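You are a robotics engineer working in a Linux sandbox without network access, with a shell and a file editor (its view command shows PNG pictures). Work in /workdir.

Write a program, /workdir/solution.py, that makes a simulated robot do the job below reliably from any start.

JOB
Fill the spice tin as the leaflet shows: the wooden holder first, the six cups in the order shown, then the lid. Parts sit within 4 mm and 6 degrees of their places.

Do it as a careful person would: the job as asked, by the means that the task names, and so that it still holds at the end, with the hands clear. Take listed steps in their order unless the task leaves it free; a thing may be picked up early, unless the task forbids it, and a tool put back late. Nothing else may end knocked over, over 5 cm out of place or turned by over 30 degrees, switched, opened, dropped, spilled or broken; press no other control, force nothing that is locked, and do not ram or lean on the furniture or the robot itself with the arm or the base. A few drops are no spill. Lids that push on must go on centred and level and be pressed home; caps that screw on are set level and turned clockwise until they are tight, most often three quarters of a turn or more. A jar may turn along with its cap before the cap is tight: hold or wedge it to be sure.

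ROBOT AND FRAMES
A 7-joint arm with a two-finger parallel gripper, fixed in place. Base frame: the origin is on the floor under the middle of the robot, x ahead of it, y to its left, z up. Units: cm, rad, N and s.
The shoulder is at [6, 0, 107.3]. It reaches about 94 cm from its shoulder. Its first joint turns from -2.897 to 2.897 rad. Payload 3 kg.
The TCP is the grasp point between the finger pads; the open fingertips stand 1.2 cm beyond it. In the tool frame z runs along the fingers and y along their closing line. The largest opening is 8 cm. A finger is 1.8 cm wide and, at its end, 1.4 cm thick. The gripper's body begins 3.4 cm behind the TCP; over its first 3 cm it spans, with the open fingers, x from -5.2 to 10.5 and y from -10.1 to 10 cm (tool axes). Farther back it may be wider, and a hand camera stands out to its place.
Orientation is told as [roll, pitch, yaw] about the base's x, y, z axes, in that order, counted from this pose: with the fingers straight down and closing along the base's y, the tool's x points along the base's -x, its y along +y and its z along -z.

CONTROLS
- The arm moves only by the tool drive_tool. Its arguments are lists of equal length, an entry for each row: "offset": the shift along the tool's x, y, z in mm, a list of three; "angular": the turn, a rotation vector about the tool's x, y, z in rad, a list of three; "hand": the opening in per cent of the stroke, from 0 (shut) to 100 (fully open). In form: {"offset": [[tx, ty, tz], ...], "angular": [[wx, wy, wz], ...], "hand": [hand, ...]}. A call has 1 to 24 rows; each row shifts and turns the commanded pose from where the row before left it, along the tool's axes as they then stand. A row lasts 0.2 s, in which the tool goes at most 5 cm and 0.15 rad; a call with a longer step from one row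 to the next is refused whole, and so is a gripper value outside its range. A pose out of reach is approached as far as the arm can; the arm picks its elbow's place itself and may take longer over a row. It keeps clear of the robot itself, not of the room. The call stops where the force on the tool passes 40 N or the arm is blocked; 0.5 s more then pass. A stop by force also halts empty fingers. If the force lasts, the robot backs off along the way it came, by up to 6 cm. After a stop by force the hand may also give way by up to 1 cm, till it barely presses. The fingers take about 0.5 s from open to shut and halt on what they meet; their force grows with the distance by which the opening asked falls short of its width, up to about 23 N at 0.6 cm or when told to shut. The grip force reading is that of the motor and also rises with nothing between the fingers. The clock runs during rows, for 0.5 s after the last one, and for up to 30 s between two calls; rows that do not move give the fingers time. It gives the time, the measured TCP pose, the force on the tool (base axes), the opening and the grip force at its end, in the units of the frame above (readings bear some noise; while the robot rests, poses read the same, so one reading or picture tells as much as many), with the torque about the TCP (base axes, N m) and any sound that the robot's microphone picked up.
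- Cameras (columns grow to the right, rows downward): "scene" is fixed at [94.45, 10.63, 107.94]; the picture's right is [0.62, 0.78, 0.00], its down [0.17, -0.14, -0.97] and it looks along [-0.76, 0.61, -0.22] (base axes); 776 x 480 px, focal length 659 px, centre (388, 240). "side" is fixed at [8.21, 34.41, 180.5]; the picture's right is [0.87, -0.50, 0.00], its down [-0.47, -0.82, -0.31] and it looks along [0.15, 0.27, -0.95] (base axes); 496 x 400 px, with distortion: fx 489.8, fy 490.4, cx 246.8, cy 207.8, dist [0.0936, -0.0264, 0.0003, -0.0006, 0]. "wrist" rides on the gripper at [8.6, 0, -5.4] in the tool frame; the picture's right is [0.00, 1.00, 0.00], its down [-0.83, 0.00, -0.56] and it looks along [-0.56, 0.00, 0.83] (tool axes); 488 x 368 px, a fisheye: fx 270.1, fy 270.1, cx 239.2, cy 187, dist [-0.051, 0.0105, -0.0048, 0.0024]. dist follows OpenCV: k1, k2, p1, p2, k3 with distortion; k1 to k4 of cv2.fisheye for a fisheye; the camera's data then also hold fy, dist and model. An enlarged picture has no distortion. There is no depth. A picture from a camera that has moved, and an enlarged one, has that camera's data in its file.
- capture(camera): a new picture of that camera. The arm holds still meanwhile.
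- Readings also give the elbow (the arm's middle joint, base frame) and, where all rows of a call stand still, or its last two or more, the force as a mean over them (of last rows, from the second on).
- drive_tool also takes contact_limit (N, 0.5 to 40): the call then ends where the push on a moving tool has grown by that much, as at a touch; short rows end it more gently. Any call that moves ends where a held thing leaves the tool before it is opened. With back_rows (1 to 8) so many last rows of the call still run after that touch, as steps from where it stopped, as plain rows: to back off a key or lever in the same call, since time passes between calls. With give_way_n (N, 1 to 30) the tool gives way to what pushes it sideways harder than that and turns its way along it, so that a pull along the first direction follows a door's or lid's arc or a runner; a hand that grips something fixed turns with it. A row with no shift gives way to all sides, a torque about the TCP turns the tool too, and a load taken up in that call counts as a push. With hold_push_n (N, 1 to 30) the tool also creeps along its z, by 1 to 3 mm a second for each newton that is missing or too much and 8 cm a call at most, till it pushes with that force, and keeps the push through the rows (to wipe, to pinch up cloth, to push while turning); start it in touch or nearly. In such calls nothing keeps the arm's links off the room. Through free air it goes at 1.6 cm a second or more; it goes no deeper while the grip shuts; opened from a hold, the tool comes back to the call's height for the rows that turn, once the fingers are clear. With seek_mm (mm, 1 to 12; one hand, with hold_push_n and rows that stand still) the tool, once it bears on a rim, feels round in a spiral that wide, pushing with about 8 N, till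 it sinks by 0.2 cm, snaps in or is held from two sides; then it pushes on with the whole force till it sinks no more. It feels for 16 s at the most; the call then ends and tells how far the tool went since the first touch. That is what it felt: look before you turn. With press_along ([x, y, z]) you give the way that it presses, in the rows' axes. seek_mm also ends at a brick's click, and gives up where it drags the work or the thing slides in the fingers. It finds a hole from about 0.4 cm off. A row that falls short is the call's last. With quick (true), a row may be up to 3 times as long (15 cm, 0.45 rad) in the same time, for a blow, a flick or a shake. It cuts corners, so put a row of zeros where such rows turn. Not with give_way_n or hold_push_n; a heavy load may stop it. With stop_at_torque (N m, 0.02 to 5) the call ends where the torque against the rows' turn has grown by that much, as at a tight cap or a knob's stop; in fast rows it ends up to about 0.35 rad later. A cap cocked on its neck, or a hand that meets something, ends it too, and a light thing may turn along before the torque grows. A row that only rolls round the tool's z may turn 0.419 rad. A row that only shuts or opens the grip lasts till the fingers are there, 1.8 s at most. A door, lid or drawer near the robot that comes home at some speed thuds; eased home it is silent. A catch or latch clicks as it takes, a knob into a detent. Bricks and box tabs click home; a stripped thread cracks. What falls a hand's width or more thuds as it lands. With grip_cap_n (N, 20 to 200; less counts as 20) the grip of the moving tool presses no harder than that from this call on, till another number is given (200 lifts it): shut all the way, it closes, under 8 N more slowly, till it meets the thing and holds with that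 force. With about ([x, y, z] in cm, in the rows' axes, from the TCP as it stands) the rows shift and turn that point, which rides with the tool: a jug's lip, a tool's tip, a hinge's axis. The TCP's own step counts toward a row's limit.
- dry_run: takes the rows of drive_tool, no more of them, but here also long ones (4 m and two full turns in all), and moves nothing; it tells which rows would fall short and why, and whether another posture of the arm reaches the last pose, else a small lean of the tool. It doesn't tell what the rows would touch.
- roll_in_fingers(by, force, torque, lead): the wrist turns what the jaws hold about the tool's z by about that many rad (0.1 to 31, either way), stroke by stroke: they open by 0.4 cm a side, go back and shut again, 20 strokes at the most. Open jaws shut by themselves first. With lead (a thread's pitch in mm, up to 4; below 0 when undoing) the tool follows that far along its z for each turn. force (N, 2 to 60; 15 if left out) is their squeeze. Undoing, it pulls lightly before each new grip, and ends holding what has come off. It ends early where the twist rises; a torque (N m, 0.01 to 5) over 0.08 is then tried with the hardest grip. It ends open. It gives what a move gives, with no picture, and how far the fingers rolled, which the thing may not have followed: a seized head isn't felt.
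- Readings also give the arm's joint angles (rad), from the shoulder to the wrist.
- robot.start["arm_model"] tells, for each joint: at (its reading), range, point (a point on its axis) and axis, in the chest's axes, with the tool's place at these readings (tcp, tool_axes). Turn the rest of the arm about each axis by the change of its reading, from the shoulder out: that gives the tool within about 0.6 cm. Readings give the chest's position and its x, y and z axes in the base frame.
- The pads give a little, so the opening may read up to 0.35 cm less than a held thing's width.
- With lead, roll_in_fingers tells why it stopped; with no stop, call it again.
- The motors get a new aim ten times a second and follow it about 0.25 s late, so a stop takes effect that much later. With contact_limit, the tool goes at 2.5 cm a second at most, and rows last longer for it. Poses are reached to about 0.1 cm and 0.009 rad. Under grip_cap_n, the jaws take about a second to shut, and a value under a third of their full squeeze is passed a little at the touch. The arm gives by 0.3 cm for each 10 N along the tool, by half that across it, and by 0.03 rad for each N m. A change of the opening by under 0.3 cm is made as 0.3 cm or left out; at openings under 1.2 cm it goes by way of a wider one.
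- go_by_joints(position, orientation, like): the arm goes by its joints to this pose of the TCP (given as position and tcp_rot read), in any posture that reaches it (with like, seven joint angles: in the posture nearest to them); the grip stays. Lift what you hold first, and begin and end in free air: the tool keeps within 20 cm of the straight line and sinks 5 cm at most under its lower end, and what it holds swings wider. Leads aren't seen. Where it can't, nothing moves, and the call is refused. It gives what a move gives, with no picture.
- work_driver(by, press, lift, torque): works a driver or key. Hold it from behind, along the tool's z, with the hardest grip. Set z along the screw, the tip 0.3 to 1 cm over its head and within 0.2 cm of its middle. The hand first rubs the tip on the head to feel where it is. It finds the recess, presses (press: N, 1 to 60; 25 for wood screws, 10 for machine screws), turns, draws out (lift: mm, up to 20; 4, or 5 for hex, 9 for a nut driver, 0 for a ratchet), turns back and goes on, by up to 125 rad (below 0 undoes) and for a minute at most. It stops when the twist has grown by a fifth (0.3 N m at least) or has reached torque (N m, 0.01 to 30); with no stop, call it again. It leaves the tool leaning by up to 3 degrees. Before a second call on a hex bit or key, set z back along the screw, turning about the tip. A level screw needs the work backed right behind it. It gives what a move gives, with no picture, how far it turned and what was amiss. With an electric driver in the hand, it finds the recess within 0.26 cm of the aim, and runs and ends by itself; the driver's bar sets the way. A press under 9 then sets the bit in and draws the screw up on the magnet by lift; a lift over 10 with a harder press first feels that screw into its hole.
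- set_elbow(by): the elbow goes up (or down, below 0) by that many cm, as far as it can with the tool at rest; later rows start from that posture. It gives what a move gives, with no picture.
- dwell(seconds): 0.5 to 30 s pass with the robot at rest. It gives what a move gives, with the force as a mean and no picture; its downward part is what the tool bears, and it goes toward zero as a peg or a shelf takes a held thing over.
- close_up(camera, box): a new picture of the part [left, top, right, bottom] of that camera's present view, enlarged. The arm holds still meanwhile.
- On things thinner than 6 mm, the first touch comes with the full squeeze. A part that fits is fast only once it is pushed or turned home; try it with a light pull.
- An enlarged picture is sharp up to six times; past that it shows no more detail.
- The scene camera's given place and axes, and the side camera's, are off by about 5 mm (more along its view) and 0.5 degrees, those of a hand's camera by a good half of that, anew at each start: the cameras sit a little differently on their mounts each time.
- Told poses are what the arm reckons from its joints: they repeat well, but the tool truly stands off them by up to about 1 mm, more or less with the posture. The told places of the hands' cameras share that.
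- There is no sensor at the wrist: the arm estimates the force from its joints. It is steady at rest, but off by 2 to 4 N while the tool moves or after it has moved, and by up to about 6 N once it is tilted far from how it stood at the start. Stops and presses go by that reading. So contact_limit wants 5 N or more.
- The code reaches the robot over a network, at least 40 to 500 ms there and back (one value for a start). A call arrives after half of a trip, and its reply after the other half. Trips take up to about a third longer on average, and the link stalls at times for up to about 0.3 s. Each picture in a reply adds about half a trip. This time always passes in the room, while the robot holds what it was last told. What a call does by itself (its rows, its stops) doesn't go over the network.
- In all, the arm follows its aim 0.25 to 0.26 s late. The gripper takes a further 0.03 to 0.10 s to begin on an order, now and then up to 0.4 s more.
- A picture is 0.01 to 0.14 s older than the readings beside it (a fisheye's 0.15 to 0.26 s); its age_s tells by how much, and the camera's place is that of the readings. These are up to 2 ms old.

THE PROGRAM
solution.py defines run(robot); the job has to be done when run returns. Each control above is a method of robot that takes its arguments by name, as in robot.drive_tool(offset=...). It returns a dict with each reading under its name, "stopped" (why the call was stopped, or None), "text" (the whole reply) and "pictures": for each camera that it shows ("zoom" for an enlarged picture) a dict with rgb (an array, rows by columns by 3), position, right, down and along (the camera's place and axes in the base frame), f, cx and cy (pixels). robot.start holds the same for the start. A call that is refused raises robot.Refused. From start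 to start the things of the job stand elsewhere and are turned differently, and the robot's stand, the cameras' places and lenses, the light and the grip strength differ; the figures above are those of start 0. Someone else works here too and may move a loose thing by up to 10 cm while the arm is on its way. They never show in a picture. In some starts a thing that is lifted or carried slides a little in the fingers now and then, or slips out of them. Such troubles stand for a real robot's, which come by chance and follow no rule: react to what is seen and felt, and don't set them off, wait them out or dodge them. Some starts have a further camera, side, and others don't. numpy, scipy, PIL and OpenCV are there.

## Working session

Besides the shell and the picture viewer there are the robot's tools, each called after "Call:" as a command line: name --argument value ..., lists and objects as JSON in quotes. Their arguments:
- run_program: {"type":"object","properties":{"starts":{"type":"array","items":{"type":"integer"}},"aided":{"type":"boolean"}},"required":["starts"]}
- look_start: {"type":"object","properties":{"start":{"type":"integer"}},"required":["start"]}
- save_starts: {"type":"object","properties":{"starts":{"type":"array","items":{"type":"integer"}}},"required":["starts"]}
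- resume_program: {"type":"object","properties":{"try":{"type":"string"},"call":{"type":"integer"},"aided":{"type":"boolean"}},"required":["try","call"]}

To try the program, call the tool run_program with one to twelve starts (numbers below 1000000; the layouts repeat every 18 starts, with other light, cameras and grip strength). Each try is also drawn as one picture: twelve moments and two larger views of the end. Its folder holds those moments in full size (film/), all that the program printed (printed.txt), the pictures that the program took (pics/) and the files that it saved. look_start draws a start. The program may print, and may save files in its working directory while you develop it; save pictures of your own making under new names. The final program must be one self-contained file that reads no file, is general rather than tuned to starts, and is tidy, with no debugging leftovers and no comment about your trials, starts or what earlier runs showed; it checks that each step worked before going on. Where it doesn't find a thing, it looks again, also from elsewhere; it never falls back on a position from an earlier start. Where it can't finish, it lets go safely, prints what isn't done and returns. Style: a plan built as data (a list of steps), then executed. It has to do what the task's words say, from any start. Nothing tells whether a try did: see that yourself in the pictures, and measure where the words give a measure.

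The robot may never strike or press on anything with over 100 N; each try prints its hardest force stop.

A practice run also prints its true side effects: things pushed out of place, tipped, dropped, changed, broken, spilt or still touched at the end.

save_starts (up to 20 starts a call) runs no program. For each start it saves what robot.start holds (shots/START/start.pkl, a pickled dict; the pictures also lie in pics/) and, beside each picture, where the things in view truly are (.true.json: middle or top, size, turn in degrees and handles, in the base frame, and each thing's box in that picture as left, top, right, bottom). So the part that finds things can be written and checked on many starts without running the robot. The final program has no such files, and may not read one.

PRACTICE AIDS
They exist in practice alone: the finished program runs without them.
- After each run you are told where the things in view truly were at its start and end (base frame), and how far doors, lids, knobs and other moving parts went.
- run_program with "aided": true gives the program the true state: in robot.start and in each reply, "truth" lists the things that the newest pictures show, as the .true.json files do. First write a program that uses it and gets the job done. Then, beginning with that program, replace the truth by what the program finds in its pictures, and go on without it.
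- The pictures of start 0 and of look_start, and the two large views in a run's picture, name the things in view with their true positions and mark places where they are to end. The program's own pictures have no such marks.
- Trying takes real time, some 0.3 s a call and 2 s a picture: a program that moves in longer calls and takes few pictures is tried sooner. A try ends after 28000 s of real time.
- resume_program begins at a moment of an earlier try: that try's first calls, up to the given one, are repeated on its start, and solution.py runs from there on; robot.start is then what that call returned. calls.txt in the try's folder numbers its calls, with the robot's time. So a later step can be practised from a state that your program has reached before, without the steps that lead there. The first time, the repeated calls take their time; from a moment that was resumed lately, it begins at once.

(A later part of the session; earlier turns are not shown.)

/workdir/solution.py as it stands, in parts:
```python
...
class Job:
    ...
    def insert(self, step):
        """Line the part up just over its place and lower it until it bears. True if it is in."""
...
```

Call:
run_program --starts '[1000,1001,1002,1003,1004,1005,1006,1007,1008,1009,1010,1011]'

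```text
start 1000: the program ran to its end; ended at 448 s after 273 calls; force stops 0; side effects: none; picture: runs/038_start1000/film.png
truly, at the start (base frame, cm): spice tin middle [21.0, 60.4, 76.6], turned 168.0 degrees; wooden cup holder middle [-5.4, 59.6, 76.1], turned -17.0 degrees; turmeric cup middle [23.9, 43.5, 76.1], turned 168.0 degrees; chilli cup middle [4.4, 43.1, 76.1], turned 98.0 degrees; fennel cup middle [45.8, 40.3, 76.1], turned -98.0 degrees; cumin cup middle [14.0, 42.9, 76.1], turned -110.0 degrees; mustard cup middle [32.7, 37.1, 76.1], turned 150.0 degrees; salt cup middle [4.8, 35.5, 76.1], turned -88.0 degrees; spice tin lid middle [50.8, 56.0, 75.6], turned 96.0 degrees
truly, at the end (base frame, cm): spice tin middle [21.0, 60.4, 76.6], turned 168.0 degrees; wooden cup holder middle [20.9, 60.5, 76.5], turned -64.0 degrees; turmeric cup middle [27.1, 60.1, 76.5], turned 89.0 degrees; chilli cup middle [24.5, 65.7, 76.5], turned 74.0 degrees; fennel cup middle [18.2, 66.2, 76.5], turned -27.0 degrees; cumin cup middle [14.7, 61.1, 76.5], turned -25.0 degrees; mustard cup middle [17.4, 55.4, 76.5], turned -30.0 degrees; salt cup middle [23.6, 55.0, 76.5], turned -77.0 degrees; spice tin lid middle [21.0, 60.4, 80.2], turned 132.0 degrees
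The tin is filled and its lid is on.

start 1001: the program ran to its end; ended at 601 s after 331 calls; force stops 0; side effects: none; picture: runs/038_start1001/film.png
truly, at the start (base frame, cm): spice tin middle [17.1, 56.0, 76.6], turned -172.0 degrees; wooden cup holder middle [-7.8, 59.8, 76.1], turned 14.0 degrees; turmeric cup middle [43.9, 43.1, 76.1], turned -33.0 degrees; chilli cup middle [-14.0, 42.2, 76.1], turned -82.0 degrees; fennel cup middle [33.6, 43.0, 76.1], turned -52.0 degrees; cumin cup middle [14.8, 35.8, 76.1], turned 18.0 degrees; mustard cup middle [23.7, 39.0, 76.1], turned 168.0 degrees; salt cup middle [5.1, 40.4, 76.1], turned 86.0 degrees; spice tin lid middle [43.3, 63.6, 75.6], turned -172.0 degrees
truly, at the end (base frame, cm): spice tin middle [17.1, 56.0, 76.6], turned -172.0 degrees; wooden cup holder middle [17.1, 56.2, 76.5], turned -1.0 degrees; turmeric cup middle [23.2, 55.9, 76.5], turned -94.0 degrees; chilli cup middle [20.3, 61.5, 76.5], turned -133.0 degrees; fennel cup middle [14.2, 61.6, 76.5], turned 12.0 degrees; cumin cup middle [10.9, 56.3, 76.5], turned 127.0 degrees; mustard cup middle [13.7, 50.9, 76.5], turned -18.0 degrees; salt cup middle [20.0, 50.6, 76.5], turned 99.0 degrees; spice tin lid middle [17.0, 56.0, 80.2], turned -143.0 degrees
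holder: it slipped out of the fingers
holder: it is not between the fingers
cumin: it slipped out of the fingers
The tin is filled and its lid is on.

start 1002: the program ran to its end; ended at 432 s after 271 calls; force stops 0; side effects: none; picture: runs/038_start1002/film.png
truly, at the start (base frame, cm): spice tin middle [22.5, 62.6, 76.6], turned -90.0 degrees; wooden cup holder middle [-1.0, 64.5, 76.1], turned 9.0 degrees; turmeric cup middle [32.3, 44.0, 76.1], turned -105.0 degrees; chilli cup middle [-4.8, 48.0, 76.1], turned -48.0 degrees; fennel cup middle [51.8, 43.7, 76.1], turned 138.0 degrees; cumin cup middle [18.5, 41.9, 76.1], turned 70.0 degrees; mustard cup middle [40.7, 41.2, 76.1], turned 62.0 degrees; salt cup middle [4.4, 43.3, 76.1], turned -94.0 degrees; spice tin lid middle [44.8, 61.4, 75.6], turned -177.0 degrees
truly, at the end (base frame, cm): spice tin middle [22.6, 62.6, 76.6], turned -90.0 degrees; wooden cup holder middle [22.6, 62.7, 76.5], turned -5.0 degrees; turmeric cup middle [28.7, 62.2, 76.5], turned 180.0 degrees; chilli cup middle [26.1, 67.8, 76.5], turned -88.0 degrees; fennel cup middle [19.9, 68.2, 76.5], turned -151.0 degrees; cumin cup middle [16.5, 63.2, 76.5], turned 165.0 degrees; mustard cup middle [19.0, 57.7, 76.5], turned -113.0 degrees; salt cup middle [25.2, 57.0, 76.5], turned -84.0 degrees; spice tin lid middle [22.5, 62.6, 80.2], turned -152.0 degrees
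The tin is filled and its lid is on.

start 1003: the program ran to its end; ended at 507 s after 272 calls; force stops 0; side effects: none; picture: runs/038_start1003/film.png
truly, at the start (base frame, cm): spice tin middle [54.2, 28.4, 76.6], turned -131.0 degrees; wooden cup holder middle [37.8, 44.6, 76.1], turned 48.0 degrees; turmeric cup middle [53.3, -0.8, 76.1], turned -59.0 degrees; chilli cup middle [21.5, 40.3, 76.1], turned -140.0 degrees; fennel cup middle [63.6, 0.0, 76.1], turned 142.0 degrees; cumin cup middle [35.2, 13.3, 76.1], turned -66.0 degrees; mustard cup middle [45.4, 10.2, 76.1], turned 143.0 degrees; salt cup middle [27.0, 30.2, 76.1], turned 29.0 degrees; spice tin lid middle [75.1, 13.4, 75.6], turned 113.0 degrees; leaflet middle [73.8, 50.1, 87.3], turned -46.0 degrees
truly, at the end (base frame, cm): spice tin middle [54.2, 28.4, 76.6], turned -131.0 degrees; wooden cup holder middle [54.2, 28.5, 76.5], turned 10.0 degrees; turmeric cup middle [58.2, 23.6, 76.5], turned -119.0 degrees; chilli cup middle [60.3, 29.7, 76.5], turned 165.0 degrees; fennel cup middle [56.4, 34.4, 76.5], turned -148.0 degrees; cumin cup middle [50.2, 33.2, 76.5], turned 34.0 degrees; mustard cup middle [48.1, 27.3, 76.5], turned -42.0 degrees; salt cup middle [52.1, 22.7, 76.5], turned 30.0 degrees; spice tin lid middle [54.2, 28.4, 80.2], turned 143.0 degrees
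The tin is filled and its lid is on.

start 1004: the program ran to its end; ended at 475 s after 288 calls; force stops 0; side effects: none; picture: runs/038_start1004/film.png
truly, at the start (base frame, cm): spice tin middle [29.9, 65.5, 76.6], turned -174.0 degrees; wooden cup holder middle [4.6, 65.5, 76.1], turned -170.0 degrees; turmeric cup middle [47.0, 47.6, 76.1], turned -168.0 degrees; chilli cup middle [-0.4, 45.6, 76.1], turned -154.0 degrees; fennel cup middle [32.7, 40.0, 76.1], turned -81.0 degrees; cumin cup middle [45.2, 38.9, 76.1], turned 5.0 degrees; mustard cup middle [32.7, 48.9, 76.1], turned 30.0 degrees; salt cup middle [18.0, 45.5, 76.1], turned -139.0 degrees; spice tin lid middle [56.6, 64.4, 75.6], turned -83.0 degrees
truly, at the end (base frame, cm): spice tin middle [29.9, 65.5, 76.6], turned -174.0 degrees; wooden cup holder middle [29.8, 65.6, 76.5], turned 170.0 degrees; turmeric cup middle [36.0, 64.5, 76.5], turned 122.0 degrees; chilli cup middle [33.9, 70.3, 76.5], turned 161.0 degrees; fennel cup middle [27.7, 71.5, 76.5], turned -26.0 degrees; cumin cup middle [23.8, 66.7, 76.5], turned 124.0 degrees; mustard cup middle [25.8, 60.9, 76.5], turned -160.0 degrees; salt cup middle [31.9, 59.7, 76.5], turned -119.0 degrees; spice tin lid middle [30.0, 65.6, 80.2], turned -58.0 degrees
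holder: it is not between the fingers
The tin is filled and its lid is on.

start 1005: the program ran to its end; ended at 412 s after 272 calls; force stops 0; side effects: none; picture: runs/038_start1005/film.png
truly, at the start (base frame, cm): spice tin middle [18.6, 69.6, 76.6], turned -179.0 degrees; wooden cup holder middle [-7.6, 70.1, 76.1], turned 1.0 degrees; turmeric cup middle [38.8, 49.7, 76.1], turned 44.0 degrees; chilli cup middle [-11.1, 52.7, 76.1], turned 180.0 degrees; fennel cup middle [48.2, 52.1, 76.1], turned -155.0 degrees; cumin cup middle [12.1, 49.4, 76.1], turned -59.0 degrees; mustard cup middle [22.0, 51.2, 76.1], turned -169.0 degrees; salt cup middle [1.6, 47.7, 76.1], turned -88.0 degrees; spice tin lid middle [42.8, 69.8, 75.6], turned 177.0 degrees
truly, at the end (base frame, cm): spice tin middle [18.6, 69.6, 76.6], turned -179.0 degrees; wooden cup holder middle [18.6, 69.7, 76.5], turned -1.0 degrees; turmeric cup middle [24.9, 69.6, 76.5], turned -27.0 degrees; chilli cup middle [21.9, 75.0, 76.5], turned 134.0 degrees; fennel cup middle [15.7, 75.1, 76.5], turned -85.0 degrees; cumin cup middle [12.4, 69.7, 76.5], turned 30.0 degrees; mustard cup middle [15.5, 64.3, 76.5], turned -5.0 degrees; salt cup middle [21.6, 64.4, 76.5], turned -74.0 degrees; spice tin lid middle [18.6, 69.8, 80.2], turned -159.0 degrees
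The tin is filled and its lid is on.

start 1006: the program ran to its end; ended at 410 s after 272 calls; force stops 0; side effects: none; picture: runs/038_start1006/film.png
truly, at the start (base frame, cm): spice tin middle [8.9, 73.3, 76.6], turned -179.0 degrees; wooden cup holder middle [-16.8, 73.6, 76.1], turned 138.0 degrees; turmeric cup middle [20.4, 55.7, 76.1], turned 50.0 degrees; chilli cup middle [-14.1, 53.3, 76.1], turned 59.0 degrees; fennel cup middle [30.0, 52.0, 76.1], turned -132.0 degrees; cumin cup middle [-5.7, 53.3, 76.1], turned 76.0 degrees; mustard cup middle [2.6, 55.1, 76.1], turned 161.0 degrees; salt cup middle [-23.9, 52.6, 76.1], turned -108.0 degrees; spice tin lid middle [33.4, 71.5, 75.6], turned -179.0 degrees
truly, at the end (base frame, cm): spice tin middle [8.9, 73.3, 76.6], turned -179.0 degrees; wooden cup holder middle [8.8, 73.4, 76.5], turned 128.0 degrees; turmeric cup middle [15.0, 74.1, 76.5], turned -28.0 degrees; chilli cup middle [11.2, 79.0, 76.5], turned 12.0 degrees; fennel cup middle [5.0, 78.4, 76.5], turned -70.0 degrees; cumin cup middle [2.6, 72.5, 76.5], turned 154.0 degrees; mustard cup middle [6.4, 67.6, 76.5], turned -47.0 degrees; salt cup middle [12.5, 68.4, 76.5], turned -111.0 degrees; spice tin lid middle [8.9, 73.3, 80.2], turned -156.0 degrees
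The tin is filled and its lid is on.

start 1007: the program ran to its end; ended at 404 s after 276 calls; force stops 0; side effects: none; picture: runs/038_start1007/film.png
truly, at the start (base frame, cm): spice tin middle [15.4, 69.8, 76.6], turned 176.0 degrees; wooden cup holder middle [-8.6, 68.3, 76.1], turned -173.0 degrees; turmeric cup middle [26.3, 53.6, 76.1], turned 23.0 degrees; chilli cup middle [-16.5, 48.5, 76.1], turned 135.0 degrees; fennel cup middle [45.8, 53.5, 76.1], turned 22.0 degrees; cumin cup middle [9.7, 52.6, 76.1], turned -179.0 degrees; mustard cup middle [18.3, 52.3, 76.1], turned 179.0 degrees; salt cup middle [-7.1, 51.7, 76.1], turned 101.0 degrees; spice tin lid middle [40.2, 73.8, 75.6], turned -179.0 degrees
truly, at the end (base frame, cm): spice tin middle [15.4, 69.8, 76.6], turned 176.0 degrees; wooden cup holder middle [15.4, 69.9, 76.5], turned -177.0 degrees; turmeric cup middle [21.6, 70.3, 76.5], turned -55.0 degrees; chilli cup middle [18.3, 75.4, 76.5], turned 88.0 degrees; fennel cup middle [12.0, 75.3, 76.5], turned 89.0 degrees; cumin cup middle [9.2, 69.6, 76.5], turned -92.0 degrees; mustard cup middle [12.6, 64.5, 76.5], turned -12.0 degrees; salt cup middle [18.7, 64.8, 76.5], turned 107.0 degrees; spice tin lid middle [15.5, 70.0, 80.2], turned -157.0 degrees
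The tin is filled and its lid is on.

start 1008: the program ran to its end; ended at 658 s after 415 calls; force stops 0; side effects: none; picture: runs/038_start1008/film.png
truly, at the start (base frame, cm): spice tin middle [20.7, 72.6, 76.6], turned 180.0 degrees; wooden cup holder middle [-6.2, 70.4, 76.1], turned -167.0 degrees; turmeric cup middle [26.2, 54.2, 76.1], turned -119.0 degrees; chilli cup middle [-4.5, 50.6, 76.1], turned -162.0 degrees; fennel cup middle [49.0, 56.6, 76.1], turned -144.0 degrees; cumin cup middle [-12.6, 52.3, 76.1], turned -83.0 degrees; mustard cup middle [38.7, 59.1, 76.1], turned -15.0 degrees; salt cup middle [12.6, 57.4, 76.1], turned 114.0 degrees; spice tin lid middle [44.4, 77.1, 75.6], turned 82.0 degrees
truly, at the end (base frame, cm): spice tin middle [20.7, 72.6, 76.6], turned 180.0 degrees; wooden cup holder middle [20.7, 72.6, 76.5], turned 178.0 degrees; turmeric cup middle [26.9, 72.4, 76.5], turned 159.0 degrees; chilli cup middle [24.0, 77.9, 76.5], turned 156.0 degrees; fennel cup middle [17.8, 78.1, 76.5], turned -81.0 degrees; cumin cup middle [14.5, 72.9, 76.5], turned -51.0 degrees; mustard cup middle [17.4, 67.4, 76.5], turned 162.0 degrees; salt cup middle [23.6, 67.1, 76.5], turned 132.0 degrees; spice tin lid middle [20.7, 72.5, 80.2], turned 100.0 degrees
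cumin: it slipped out of the fingers
cumin: it had tipped over
mustard: it is not between the fingers
The tin is filled and its lid is on.

start 1009: the program ran to its end; ended at 554 s after 311 calls; force stops 0; side effects: none; picture: runs/038_start1009/film.png
truly, at the start (base frame, cm): spice tin middle [14.7, 70.1, 76.6], turned -168.0 degrees; wooden cup holder middle [-9.6, 70.4, 76.1], turned -6.0 degrees; turmeric cup middle [30.4, 48.2, 76.1], turned 114.0 degrees; chilli cup middle [-14.9, 53.1, 76.1], turned -159.0 degrees; fennel cup middle [8.4, 45.1, 76.1], turned 169.0 degrees; cumin cup middle [-12.0, 44.4, 76.1], turned 90.0 degrees; mustard cup middle [19.5, 49.3, 76.1], turned -81.0 degrees; salt cup middle [-2.0, 45.4, 76.1], turned -89.0 degrees; spice tin lid middle [40.8, 68.8, 75.6], turned -11.0 degrees
truly, at the end (base frame, cm): spice tin middle [14.7, 70.1, 76.6], turned -168.0 degrees; wooden cup holder middle [14.7, 70.2, 76.5], turned 2.0 degrees; turmeric cup middle [20.9, 70.5, 76.5], turned 42.0 degrees; chilli cup middle [17.6, 75.7, 76.5], turned 166.0 degrees; fennel cup middle [11.5, 75.4, 76.5], turned -154.0 degrees; cumin cup middle [8.5, 70.0, 76.5], turned 159.0 degrees; mustard cup middle [11.9, 64.7, 76.5], turned 87.0 degrees; salt cup middle [18.0, 65.0, 76.5], turned -81.0 degrees; spice tin lid middle [14.7, 70.0, 80.2], turned 10.0 degrees
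chilli: it is not between the fingers
lid: it slipped out of the fingers
The tin is filled and its lid is on.

start 1010: the program ran to its end; ended at 648 s after 313 calls; force stops 0; side effects: none; picture: runs/038_start1010/film.png
truly, at the start (base frame, cm): spice tin middle [25.0, 74.7, 76.6], turned -177.0 degrees; wooden cup holder middle [-1.0, 67.9, 76.1], turned -169.0 degrees; turmeric cup middle [38.9, 55.4, 76.1], turned 172.0 degrees; chilli cup middle [-8.7, 51.7, 76.1], turned -57.0 degrees; fennel cup middle [47.9, 56.1, 76.1], turned 96.0 degrees; cumin cup middle [18.1, 55.8, 76.1], turned 124.0 degrees; mustard cup middle [29.4, 54.8, 76.1], turned 8.0 degrees; salt cup middle [9.4, 51.2, 76.1], turned 163.0 degrees; spice tin lid middle [50.8, 72.2, 75.6], turned -180.0 degrees
truly, at the end (base frame, cm): spice tin middle [25.0, 74.7, 76.6], turned -177.0 degrees; wooden cup holder middle [25.0, 74.8, 76.5], turned 175.0 degrees; turmeric cup middle [31.2, 74.3, 76.5], turned 98.0 degrees; chilli cup middle [28.5, 79.8, 76.5], turned -101.0 degrees; fennel cup middle [22.4, 80.3, 76.5], turned 156.0 degrees; cumin cup middle [18.8, 75.3, 76.5], turned -145.0 degrees; mustard cup middle [21.4, 69.7, 76.5], turned -180.0 degrees; salt cup middle [27.6, 69.2, 76.5], turned 165.0 degrees; spice tin lid middle [25.0, 74.7, 80.2], turned -160.0 degrees
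holder: it is not between the fingers
salt: it slipped out of the fingers
The tin is filled and its lid is on.

start 1011: the program ran to its end; ended at 465 s after 274 calls; force stops 0; side effects: none; picture: runs/038_start1011/film.png
truly, at the start (base frame, cm): spice tin middle [11.3, 74.0, 76.6], turned 165.0 degrees; wooden cup holder middle [-14.8, 73.1, 76.1], turned 94.0 degrees; turmeric cup middle [43.9, 56.9, 76.1], turned 35.0 degrees; chilli cup middle [-18.2, 56.2, 76.1], turned -28.0 degrees; fennel cup middle [25.5, 55.3, 76.1], turned -108.0 degrees; cumin cup middle [34.2, 51.3, 76.1], turned 161.0 degrees; mustard cup middle [17.1, 54.8, 76.1], turned 1.0 degrees; salt cup middle [-5.5, 56.1, 76.1], turned 89.0 degrees; spice tin lid middle [38.5, 74.9, 75.6], turned -176.0 degrees
truly, at the end (base frame, cm): spice tin middle [11.3, 74.0, 76.6], turned 165.0 degrees; wooden cup holder middle [11.3, 74.2, 76.5], turned 66.0 degrees; turmeric cup middle [17.4, 74.7, 76.5], turned -24.0 degrees; chilli cup middle [13.8, 79.8, 76.5], turned -62.0 degrees; fennel cup middle [7.7, 79.2, 76.5], turned -52.0 degrees; cumin cup middle [5.1, 73.6, 76.5], turned -79.0 degrees; mustard cup middle [8.6, 68.5, 76.5], turned 166.0 degrees; salt cup middle [14.8, 69.2, 76.5], turned 100.0 degrees; spice tin lid middle [11.3, 74.0, 80.2], turned -150.0 degrees
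The tin is filled and its lid is on.
```

```bash
cd /workdir && ls runs/038_start1008 runs/038_start1008/film | tr '\n' ' '; cat > dev/verify.py <<'E'
import numpy as np
# start: tin, holder(x,y,yaw), turmeric, chilli, fennel, cumin, mustard, salt, lid
D={1000:"21.0 60.4 20.9 60.5 -64 27.1 60.1 24.5 65.7 18.2 66.2 14.7 61.1 17.4 55.4 23.6 55.0 21.0 60.4",
1001:"17.1 56.0 17.1 56.2 -1 23.2 55.9 20.3 61.5 14.2 61.6 10.9 56.3 13.7 50.9 20.0 50.6 17.0 56.0",
1002:"22.6 62.6 22.6 62.7 -5 28.7 62.2 26.1 67.8 19.9 68.2 16.5 63.2 19.0 57.7 25.2 57.0 22.5 62.6",
1003:"54.2 28.4 54.2 28.5 10 58.2 23.6 60.3 29.7 56.4 34.4 50.2 33.2 48.1 27.3 52.1 22.7 54.2 28.4",
1004:"29.9 65.5 29.8 65.6 170 36.0 64.5 33.9 70.3 27.7 71.5 23.8 66.7 25.8 60.9 31.9 59.7 30.0 65.6",
1005:"18.6 69.6 18.6 69.7 -1 24.9 69.6 21.9 75.0 15.7 75.1 12.4 69.7 15.5 64.3 21.6 64.4 18.6 69.8",
1006:"8.9 73.3 8.8 73.4 128 15.0 74.1 11.2 79.0 5.0 78.4 2.6 72.5 6.4 67.6 12.5 68.4 8.9 73.3",
1007:"15.4 69.8 15.4 69.9 -177 21.6 70.3 18.3 75.4 12.0 75.3 9.2 69.6 12.6 64.5 18.7 64.8 15.5 70.0",
1008:"20.7 72.6 20.7 72.6 178 26.9 72.4 24.0 77.9 17.8 78.1 14.5 72.9 17.4 67.4 23.6 67.1 20.7 72.5",
1009:"14.7 70.1 14.7 70.2 2 20.9 70.5 17.6 75.7 11.5 75.4 8.5 70.0 11.9 64.7 18.0 65.0 14.7 70.0",
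1010:"25.0 74.7 25.0 74.8 175 31.2 74.3 28.5 79.8 22.4 80.3 18.8 75.3 21.4 69.7 27.6 69.2 25.0 74.7",
1011:"11.3 74.0 11.3 74.2 66 17.4 74.7 13.8 79.8 7.7 79.2 5.1 73.6 8.6 68.5 14.8 69.2 11.3 74.0"}
def check(D):
  for k,s in D.items():
    v=np.array(s.split(),float); tin,h,yaw,c,lid=v[:2],v[2:4],v[4],v[5:17].reshape(6,2),v[17:]
    a=np.degrees(np.arctan2(*(c-h).T[::-1])); holes=yaw+60*np.round((a-yaw)/60)
    e=np.linalg.norm(c-h-6.2*np.c_[np.cos(np.radians(holes)),np.sin(np.radians(holes))],axis=1)
    print(k,'holder %.1f mm, worst cup %.1f mm, lid %.1f mm'%(10*np.linalg.norm(h-tin),10*e.max(),10*np.linalg.norm(lid-tin)),'order ok',np.allclose(np.diff(holes)%360,60))
if __name__=='__main__': check(D)
E
echo; python dev/verify.py
```

```text
runs/038_start1008: calls.txt film film.png pics printed.txt solution.py  runs/038_start1008/film: 00_0s.png 01_28s.png 02_59s.png 03_85s.png 04_110s.png 05_148s.png 06_206s.png 07_259s.png 08_322s.png 09_403s.png 10_534s.png 11_658s.png 
1000 holder 1.4 mm, worst cup 1.7 mm, lid 0.0 mm order ok True
1001 holder 2.0 mm, worst cup 2.2 mm, lid 1.0 mm order ok True
1002 holder 1.0 mm, worst cup 1.4 mm, lid 1.0 mm order ok True
1003 holder 1.0 mm, worst cup 1.5 mm, lid 0.0 mm order ok True
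1004 holder 1.4 mm, worst cup 1.2 mm, lid 1.4 mm order ok True
1005 holder 1.0 mm, worst cup 1.3 mm, lid 2.0 mm order ok True
1006 holder 1.4 mm, worst cup 1.7 mm, lid 0.0 mm order ok True
1007 holder 1.0 mm, worst cup 2.0 mm, lid 2.2 mm order ok True
1008 holder 0.0 mm, worst cup 0.8 mm, lid 1.0 mm order ok True
1009 holder 1.0 mm, worst cup 1.1 mm, lid 1.0 mm order ok True
1010 holder 1.0 mm, worst cup 1.2 mm, lid 0.0 mm order ok True
1011 holder 2.0 mm, worst cup 1.8 mm, lid 0.0 mm order ok True
```

View /workdir/runs/038_start1008/film.png

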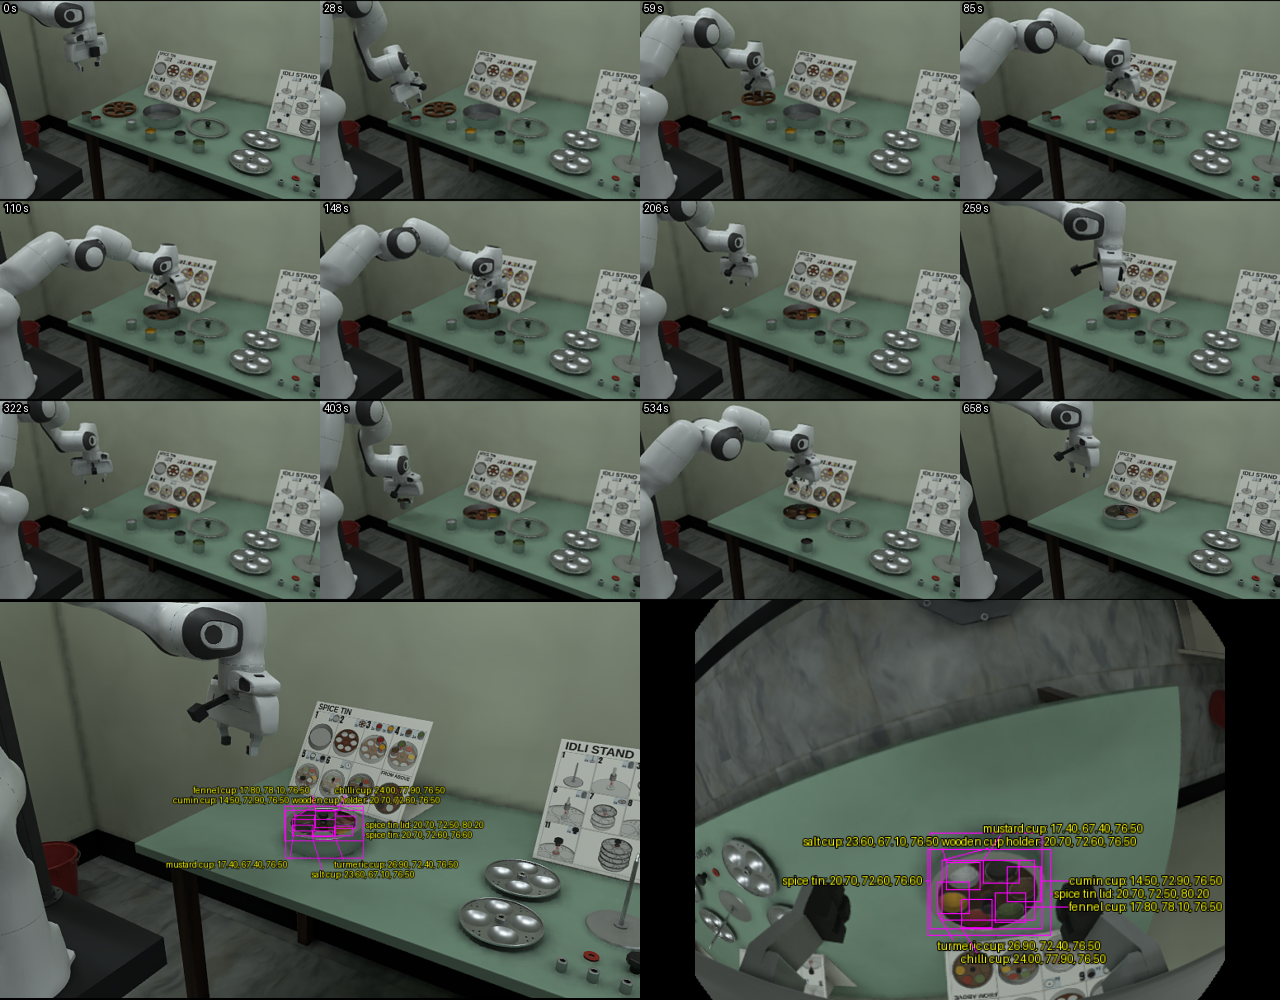

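Call:
run_program --starts '[1012,1013,1014,1015,1016,1017,52341,123456,777777,900001]'

```text
start 1012: the program ran to its end; ended at 474 s after 316 calls; force stops 0; side effects: none; picture: runs/039_start1012/film.png
truly, at the start (base frame, cm): spice tin middle [18.0, 71.3, 76.6], turned -176.0 degrees; wooden cup holder middle [-10.5, 68.2, 76.1], turned 46.0 degrees; turmeric cup middle [35.6, 50.9, 76.1], turned 76.0 degrees; chilli cup middle [-7.8, 48.1, 76.1], turned 35.0 degrees; fennel cup middle [49.0, 49.1, 76.1], turned 1.0 degrees; cumin cup middle [14.2, 47.3, 76.1], turned 115.0 degrees; mustard cup middle [22.2, 46.4, 76.1], turned -99.0 degrees; salt cup middle [8.2, 55.5, 76.1], turned 95.0 degrees; spice tin lid middle [44.9, 70.0, 75.6], turned 167.0 degrees
truly, at the end (base frame, cm): spice tin middle [18.0, 71.4, 76.6], turned -176.0 degrees; wooden cup holder middle [18.0, 71.4, 76.5], turned 0.0 degrees; turmeric cup middle [24.1, 71.4, 76.5], turned 6.0 degrees; chilli cup middle [21.1, 76.8, 76.5], turned -5.0 degrees; fennel cup middle [14.9, 76.8, 76.5], turned -85.0 degrees; cumin cup middle [11.7, 71.5, 76.5], turned -132.0 degrees; mustard cup middle [14.8, 66.1, 76.5], turned 75.0 degrees; salt cup middle [21.0, 66.1, 76.5], turned 110.0 degrees; spice tin lid middle [17.9, 71.3, 80.2], turned -167.0 degrees
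fennel: it slipped out of the fingers
mustard: the fingers do not get round it
The tin is filled and its lid is on.

start 1013: the program ran to its end; ended at 564 s after 290 calls; force stops 0; side effects: none; picture: runs/039_start1013/film.png
truly, at the start (base frame, cm): spice tin middle [21.2, 70.6, 76.6], turned 176.0 degrees; wooden cup holder middle [-3.5, 72.2, 76.1], turned -177.0 degrees; turmeric cup middle [37.7, 49.2, 76.1], turned -146.0 degrees; chilli cup middle [-6.3, 50.2, 76.1], turned 12.0 degrees; fennel cup middle [46.3, 52.5, 76.1], turned -94.0 degrees; cumin cup middle [26.6, 49.3, 76.1], turned -75.0 degrees; mustard cup middle [59.0, 55.3, 76.1], turned 64.0 degrees; salt cup middle [11.2, 49.7, 76.1], turned 105.0 degrees; spice tin lid middle [50.6, 71.2, 75.6], turned -92.0 degrees
truly, at the end (base frame, cm): spice tin middle [21.2, 70.7, 76.6], turned 176.0 degrees; wooden cup holder middle [21.2, 70.8, 76.5], turned 178.0 degrees; turmeric cup middle [27.5, 70.5, 76.5], turned 146.0 degrees; chilli cup middle [24.5, 75.9, 76.5], turned -36.0 degrees; fennel cup middle [18.3, 76.3, 76.5], turned -22.0 degrees; cumin cup middle [15.1, 71.1, 76.5], turned 32.0 degrees; mustard cup middle [17.9, 65.6, 76.5], turned -107.0 degrees; salt cup middle [24.1, 65.2, 76.5], turned 128.0 degrees; spice tin lid middle [21.3, 70.7, 80.2], turned -70.0 degrees
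mustard: it is not between the fingers
The tin is filled and its lid is on.

start 1014: the program ran to its end; ended at 468 s after 292 calls; force stops 0; side effects: none; picture: runs/039_start1014/film.png
truly, at the start (base frame, cm): spice tin middle [13.3, 67.0, 76.6], turned 84.0 degrees; wooden cup holder middle [-13.3, 67.4, 76.1], turned -37.0 degrees; turmeric cup middle [31.2, 50.1, 76.1], turned 101.0 degrees; chilli cup middle [-14.6, 49.0, 76.1], turned 114.0 degrees; fennel cup middle [47.5, 51.5, 76.1], turned 1.0 degrees; cumin cup middle [14.2, 48.6, 76.1], turned -98.0 degrees; mustard cup middle [22.5, 48.5, 76.1], turned -56.0 degrees; salt cup middle [-3.5, 48.4, 76.1], turned 88.0 degrees; spice tin lid middle [40.7, 68.1, 75.6], turned 99.0 degrees
truly, at the end (base frame, cm): spice tin middle [13.3, 67.0, 76.6], turned 84.0 degrees; wooden cup holder middle [13.3, 67.1, 76.5], turned -57.0 degrees; turmeric cup middle [19.4, 67.4, 76.5], turned 25.0 degrees; chilli cup middle [16.1, 72.6, 76.5], turned 68.0 degrees; fennel cup middle [9.9, 72.3, 76.5], turned 74.0 degrees; cumin cup middle [7.1, 66.7, 76.5], turned 1.0 degrees; mustard cup middle [10.5, 61.5, 76.5], turned 118.0 degrees; salt cup middle [16.6, 61.9, 76.5], turned 102.0 degrees; spice tin lid middle [13.4, 67.0, 80.2], turned 122.0 degrees
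turmeric: it is not between the fingers
The tin is filled and its lid is on.

start 1015: the program ran to its end; ended at 398 s after 271 calls; force stops 0; side effects: none; picture: runs/039_start1015/film.png
truly, at the start (base frame, cm): spice tin middle [23.0, 66.5, 76.6], turned 180.0 degrees; wooden cup holder middle [0.6, 62.2, 76.1], turned 93.0 degrees; turmeric cup middle [36.2, 48.1, 76.1], turned 94.0 degrees; chilli cup middle [-3.6, 45.8, 76.1], turned 95.0 degrees; fennel cup middle [48.0, 48.4, 76.1], turned -133.0 degrees; cumin cup middle [19.8, 51.4, 76.1], turned 117.0 degrees; mustard cup middle [29.0, 50.3, 76.1], turned -172.0 degrees; salt cup middle [3.8, 45.2, 76.1], turned -169.0 degrees; spice tin lid middle [46.0, 68.1, 75.6], turned -173.0 degrees
truly, at the end (base frame, cm): spice tin middle [23.0, 66.5, 76.6], turned 180.0 degrees; wooden cup holder middle [23.0, 66.6, 76.5], turned 56.0 degrees; turmeric cup middle [29.2, 66.0, 76.5], turned 39.0 degrees; chilli cup middle [26.6, 71.8, 76.5], turned 35.0 degrees; fennel cup middle [20.3, 72.2, 76.5], turned -68.0 degrees; cumin cup middle [16.8, 67.1, 76.5], turned -148.0 degrees; mustard cup middle [19.5, 61.5, 76.5], turned -1.0 degrees; salt cup middle [25.6, 61.0, 76.5], turned -163.0 degrees; spice tin lid middle [23.0, 66.5, 80.2], turned -153.0 degrees
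The tin is filled and its lid is on.

start 1016: the program ran to its end; ended at 418 s after 276 calls; force stops 0; side effects: none; picture: runs/039_start1016/film.png
truly, at the start (base frame, cm): spice tin middle [70.1, 41.5, 76.6], turned -48.0 degrees; wooden cup holder middle [54.1, 69.5, 76.1], turned -100.0 degrees; turmeric cup middle [76.2, 6.1, 76.1], turned 66.0 degrees; chilli cup middle [39.0, 55.9, 76.1], turned 15.0 degrees; fennel cup middle [68.9, 19.6, 76.1], turned 28.0 degrees; cumin cup middle [51.8, 32.7, 76.1], turned 139.0 degrees; mustard cup middle [61.2, 24.3, 76.1], turned 4.0 degrees; salt cup middle [42.6, 42.1, 76.1], turned 34.0 degrees; spice tin lid middle [89.2, 26.4, 75.6], turned -137.0 degrees
truly, at the end (base frame, cm): spice tin middle [70.1, 41.5, 76.6], turned -48.0 degrees; wooden cup holder middle [70.3, 41.5, 76.5], turned -107.0 degrees; turmeric cup middle [74.4, 36.9, 76.5], turned 3.0 degrees; chilli cup middle [76.4, 43.0, 76.5], turned -22.0 degrees; fennel cup middle [72.1, 47.5, 76.5], turned 85.0 degrees; cumin cup middle [66.0, 46.1, 76.5], turned -129.0 degrees; mustard cup middle [64.2, 40.2, 76.5], turned 172.0 degrees; salt cup middle [68.4, 35.5, 76.5], turned 47.0 degrees; spice tin lid middle [70.2, 41.5, 80.2], turned -114.0 degrees
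The tin is filled and its lid is on.

start 1017: the program ran to its end; ended at 505 s after 318 calls; force stops 0; side effects: none; picture: runs/039_start1017/film.png
truly, at the start (base frame, cm): spice tin middle [26.2, 63.4, 76.6], turned 174.0 degrees; wooden cup holder middle [0.8, 58.8, 76.1], turned -174.0 degrees; turmeric cup middle [35.8, 45.9, 76.1], turned -2.0 degrees; chilli cup middle [-3.2, 42.3, 76.1], turned 178.0 degrees; fennel cup middle [51.4, 41.8, 76.1], turned 49.0 degrees; cumin cup middle [17.5, 43.1, 76.1], turned -74.0 degrees; mustard cup middle [26.0, 47.5, 76.1], turned 169.0 degrees; salt cup middle [6.4, 43.1, 76.1], turned 26.0 degrees; spice tin lid middle [52.0, 61.5, 75.6], turned 173.0 degrees; leaflet middle [31.4, 89.4, 87.3], turned 6.0 degrees
truly, at the end (base frame, cm): spice tin middle [26.2, 63.4, 76.6], turned 174.0 degrees; wooden cup holder middle [26.2, 63.6, 76.5], turned 172.0 degrees; turmeric cup middle [32.4, 62.8, 76.5], turned -75.0 degrees; chilli cup middle [30.1, 68.5, 76.5], turned 134.0 degrees; fennel cup middle [23.9, 69.3, 76.5], turned 116.0 degrees; cumin cup middle [20.2, 64.6, 76.5], turned 13.0 degrees; mustard cup middle [22.3, 58.7, 76.5], turned -27.0 degrees; salt cup middle [28.4, 57.9, 76.5], turned 37.0 degrees; spice tin lid middle [26.2, 63.6, 80.2], turned -165.0 degrees
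mustard: it slipped out of the fingers
mustard: it slipped out of the fingers
The tin is filled and its lid is on.

start 52341: the program ran to its end; ended at 452 s after 272 calls; force stops 0; side effects: none; picture: runs/039_start52341/film.png
truly, at the start (base frame, cm): spice tin middle [18.6, 69.6, 76.6], turned -179.0 degrees; wooden cup holder middle [-7.6, 70.1, 76.1], turned 1.0 degrees; turmeric cup middle [38.8, 49.7, 76.1], turned 44.0 degrees; chilli cup middle [-11.1, 52.7, 76.1], turned 180.0 degrees; fennel cup middle [48.2, 52.1, 76.1], turned -155.0 degrees; cumin cup middle [12.1, 49.4, 76.1], turned -59.0 degrees; mustard cup middle [22.0, 51.2, 76.1], turned -169.0 degrees; salt cup middle [1.6, 47.7, 76.1], turned -88.0 degrees; spice tin lid middle [42.8, 69.8, 75.6], turned 177.0 degrees
truly, at the end (base frame, cm): spice tin middle [18.6, 69.6, 76.6], turned -179.0 degrees; wooden cup holder middle [18.6, 69.7, 76.5], turned -1.0 degrees; turmeric cup middle [24.8, 69.6, 76.5], turned -21.0 degrees; chilli cup middle [21.7, 75.1, 76.5], turned 139.0 degrees; fennel cup middle [15.6, 75.0, 76.5], turned -85.0 degrees; cumin cup middle [12.4, 69.8, 76.5], turned 30.0 degrees; mustard cup middle [15.4, 64.4, 76.5], turned -5.0 degrees; salt cup middle [21.6, 64.2, 76.5], turned -74.0 degrees; spice tin lid middle [18.6, 69.6, 80.2], turned -159.0 degrees
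The tin is filled and its lid is on.

start 123456: the program ran to its end; ended at 454 s after 272 calls; force stops 0; side effects: none; picture: runs/039_start123456/film.png
truly, at the start (base frame, cm): spice tin middle [22.5, 62.6, 76.6], turned -90.0 degrees; wooden cup holder middle [-1.0, 64.5, 76.1], turned 9.0 degrees; turmeric cup middle [32.3, 44.0, 76.1], turned -105.0 degrees; chilli cup middle [-4.9, 48.0, 76.1], turned -48.0 degrees; fennel cup middle [51.8, 43.7, 76.1], turned 138.0 degrees; cumin cup middle [18.5, 41.9, 76.1], turned 70.0 degrees; mustard cup middle [40.7, 41.2, 76.1], turned 62.0 degrees; salt cup middle [4.4, 43.3, 76.1], turned -94.0 degrees; spice tin lid middle [44.8, 61.4, 75.6], turned -177.0 degrees
truly, at the end (base frame, cm): spice tin middle [22.5, 62.6, 76.6], turned -90.0 degrees; wooden cup holder middle [22.5, 62.6, 76.5], turned -5.0 degrees; turmeric cup middle [28.6, 62.1, 76.5], turned 180.0 degrees; chilli cup middle [26.0, 67.7, 76.5], turned -93.0 degrees; fennel cup middle [19.9, 68.3, 76.5], turned -152.0 degrees; cumin cup middle [16.3, 63.2, 76.5], turned 161.0 degrees; mustard cup middle [18.9, 57.6, 76.5], turned -114.0 degrees; salt cup middle [25.0, 57.0, 76.5], turned -84.0 degrees; spice tin lid middle [22.5, 62.6, 80.2], turned -152.0 degrees
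The tin is filled and its lid is on.

start 777777: the program ran to its end; ended at 457 s after 298 calls; force stops 0; side effects: none; picture: runs/039_start777777/film.png
truly, at the start (base frame, cm): spice tin middle [18.6, 69.6, 76.6], turned -179.0 degrees; wooden cup holder middle [-7.6, 70.1, 76.1], turned 1.0 degrees; turmeric cup middle [38.7, 49.8, 76.1], turned 44.0 degrees; chilli cup middle [-11.1, 52.7, 76.1], turned 180.0 degrees; fennel cup middle [48.1, 52.1, 76.1], turned -155.0 degrees; cumin cup middle [12.0, 49.4, 76.1], turned -59.0 degrees; mustard cup middle [22.0, 51.2, 76.1], turned -169.0 degrees; salt cup middle [1.6, 47.7, 76.1], turned -88.0 degrees; spice tin lid middle [42.8, 69.8, 75.6], turned 177.0 degrees
truly, at the end (base frame, cm): spice tin middle [18.6, 69.6, 76.6], turned -179.0 degrees; wooden cup holder middle [18.6, 69.7, 76.5], turned 0.0 degrees; turmeric cup middle [24.9, 69.7, 76.5], turned -22.0 degrees; chilli cup middle [21.7, 75.2, 76.5], turned 161.0 degrees; fennel cup middle [15.5, 75.2, 76.5], turned -77.0 degrees; cumin cup middle [12.3, 69.7, 76.5], turned 30.0 degrees; mustard cup middle [15.5, 64.2, 76.5], turned -5.0 degrees; salt cup middle [21.7, 64.4, 76.5], turned -74.0 degrees; spice tin lid middle [18.7, 69.5, 80.2], turned -159.0 degrees
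chilli: it slipped out of the fingers
The tin is filled and its lid is on.

start 900001: the program ran to its end; ended at 406 s after 271 calls; force stops 0; side effects: none; picture: runs/039_start900001/film.png
truly, at the start (base frame, cm): spice tin middle [14.8, 70.0, 76.6], turned -168.0 degrees; wooden cup holder middle [-9.6, 70.4, 76.1], turned -6.0 degrees; turmeric cup middle [30.4, 48.2, 76.1], turned 114.0 degrees; chilli cup middle [-14.9, 53.2, 76.1], turned -159.0 degrees; fennel cup middle [8.4, 45.1, 76.1], turned 169.0 degrees; cumin cup middle [-12.0, 44.4, 76.1], turned 90.0 degrees; mustard cup middle [19.5, 49.3, 76.1], turned -81.0 degrees; salt cup middle [-2.0, 45.4, 76.1], turned -89.0 degrees; spice tin lid middle [40.8, 68.8, 75.6], turned -11.0 degrees
truly, at the end (base frame, cm): spice tin middle [14.8, 70.1, 76.6], turned -168.0 degrees; wooden cup holder middle [14.7, 70.2, 76.5], turned 3.0 degrees; turmeric cup middle [20.8, 70.5, 76.5], turned 41.0 degrees; chilli cup middle [17.5, 75.8, 76.5], turned 164.0 degrees; fennel cup middle [11.4, 75.5, 76.5], turned -153.0 degrees; cumin cup middle [8.5, 69.9, 76.5], turned 153.0 degrees; mustard cup middle [11.8, 64.7, 76.5], turned 86.0 degrees; salt cup middle [18.0, 65.1, 76.5], turned -81.0 degrees; spice tin lid middle [14.7, 70.2, 80.2], turned 12.0 degrees
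The tin is filled and its lid is on.
```

```bash
cd /workdir && python - <<'E'
import sys; sys.path.insert(0,'dev')
from verify import check
check({1012:"18.0 71.4 18.0 71.4 0 24.1 71.4 21.1 76.8 14.9 76.8 11.7 71.5 14.8 66.1 21.0 66.1 17.9 71.3",
1013:"21.2 70.7 21.2 70.8 178 27.5 70.5 24.5 75.9 18.3 76.3 15.1 71.1 17.9 65.6 24.1 65.2 21.3 70.7",
1014:"13.3 67.0 13.3 67.1 -57 19.4 67.4 16.1 72.6 9.9 72.3 7.1 66.7 10.5 61.5 16.6 61.9 13.4 67.0",
1015:"23.0 66.5 23.0 66.6 56 29.2 66.0 26.6 71.8 20.3 72.2 16.8 67.1 19.5 61.5 25.6 61.0 23.0 66.5",
1016:"70.1 41.5 70.3 41.5 -107 74.4 36.9 76.4 43.0 72.1 47.5 66.0 46.1 64.2 40.2 68.4 35.5 70.2 41.5",
1017:"26.2 63.4 26.2 63.6 172 32.4 62.8 30.1 68.5 23.9 69.3 20.2 64.6 22.3 58.7 28.4 57.9 26.2 63.6",
52341:"18.6 69.6 18.6 69.7 -1 24.8 69.6 21.7 75.1 15.6 75.0 12.4 69.8 15.4 64.4 21.6 64.2 18.6 69.6",
123456:"22.5 62.6 22.5 62.6 -5 28.6 62.1 26.0 67.7 19.9 68.3 16.3 63.2 18.9 57.6 25.0 57.0 22.5 62.6",
777777:"18.6 69.6 18.6 69.7 0 24.9 69.7 21.7 75.2 15.5 75.2 12.3 69.7 15.5 64.2 21.7 64.4 18.7 69.5",
900001:"14.8 70.1 14.7 70.2 3 20.8 70.5 17.5 75.8 11.4 75.5 8.5 69.9 11.8 64.7 18.0 65.1 14.7 70.2"})
import glob,cv2,numpy as np
ims=[]
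for d in ['039_start1012','039_start1016','039_start1017','039_start777777']:
    f=sorted(glob.glob(f'runs/{d}/pics/*zoom*.png'))[-1]; ims.append(cv2.resize(cv2.imread(f),(400,330)))
    
top=np.hstack(ims)
ims=[cv2.resize(cv2.imread(sorted(glob.glob(f'runs/{d}/film/*.png'))[-1]),(400,248),interpolation=cv2.INTER_AREA) for d in ['039_start1012','039_start1016','039_start1017','039_start777777']]
cv2.imwrite('/tmp/end_views.png',np.vstack([top,np.hstack(ims)]))
E
cat runs/03[89]_*/printed.txt | sed 's/^[a-z]*: //' | sort | uniq -c; grep -l slipped runs/03[89]_*/printed.txt | wc -l; md5sum solution.py runs/039_start900001/solution.py runs/038_start1000/solution.py
```

```text
1012 holder 0.0 mm, worst cup 1.4 mm, lid 1.4 mm order ok True
1013 holder 1.0 mm, worst cup 1.6 mm, lid 1.0 mm order ok True
1014 holder 1.0 mm, worst cup 0.9 mm, lid 1.0 mm order ok True
1015 holder 1.0 mm, worst cup 1.7 mm, lid 0.0 mm order ok True
1016 holder 2.0 mm, worst cup 1.4 mm, lid 1.0 mm order ok True
1017 holder 2.0 mm, worst cup 2.0 mm, lid 2.0 mm order ok True
52341 holder 1.0 mm, worst cup 1.3 mm, lid 0.0 mm order ok True
123456 holder 0.0 mm, worst cup 1.2 mm, lid 0.0 mm order ok True
777777 holder 1.0 mm, worst cup 1.3 mm, lid 1.4 mm order ok True
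900001 holder 1.4 mm, worst cup 1.3 mm, lid 1.4 mm order ok True
     22 The tin is filled and its lid is on.
      1 it had tipped over
      7 it is not between the fingers
      9 it slipped out of the fingers
      1 the fingers do not get round it
7
c3adee590dbbfc70485c81500081c3d3  solution.py
c3adee590dbbfc70485c81500081c3d3  runs/039_start900001/solution.py
c3adee590dbbfc70485c81500081c3d3  runs/038_start1000/solution.py
```

View /tmp/end_views.png

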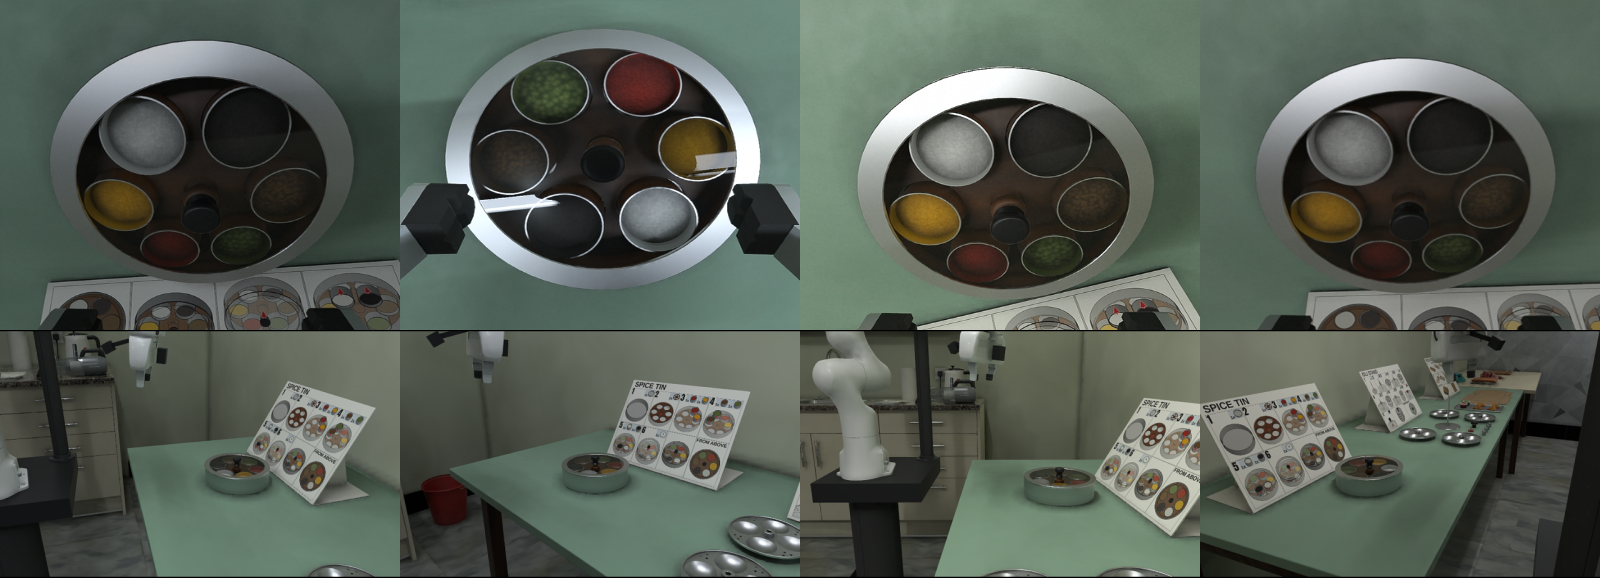

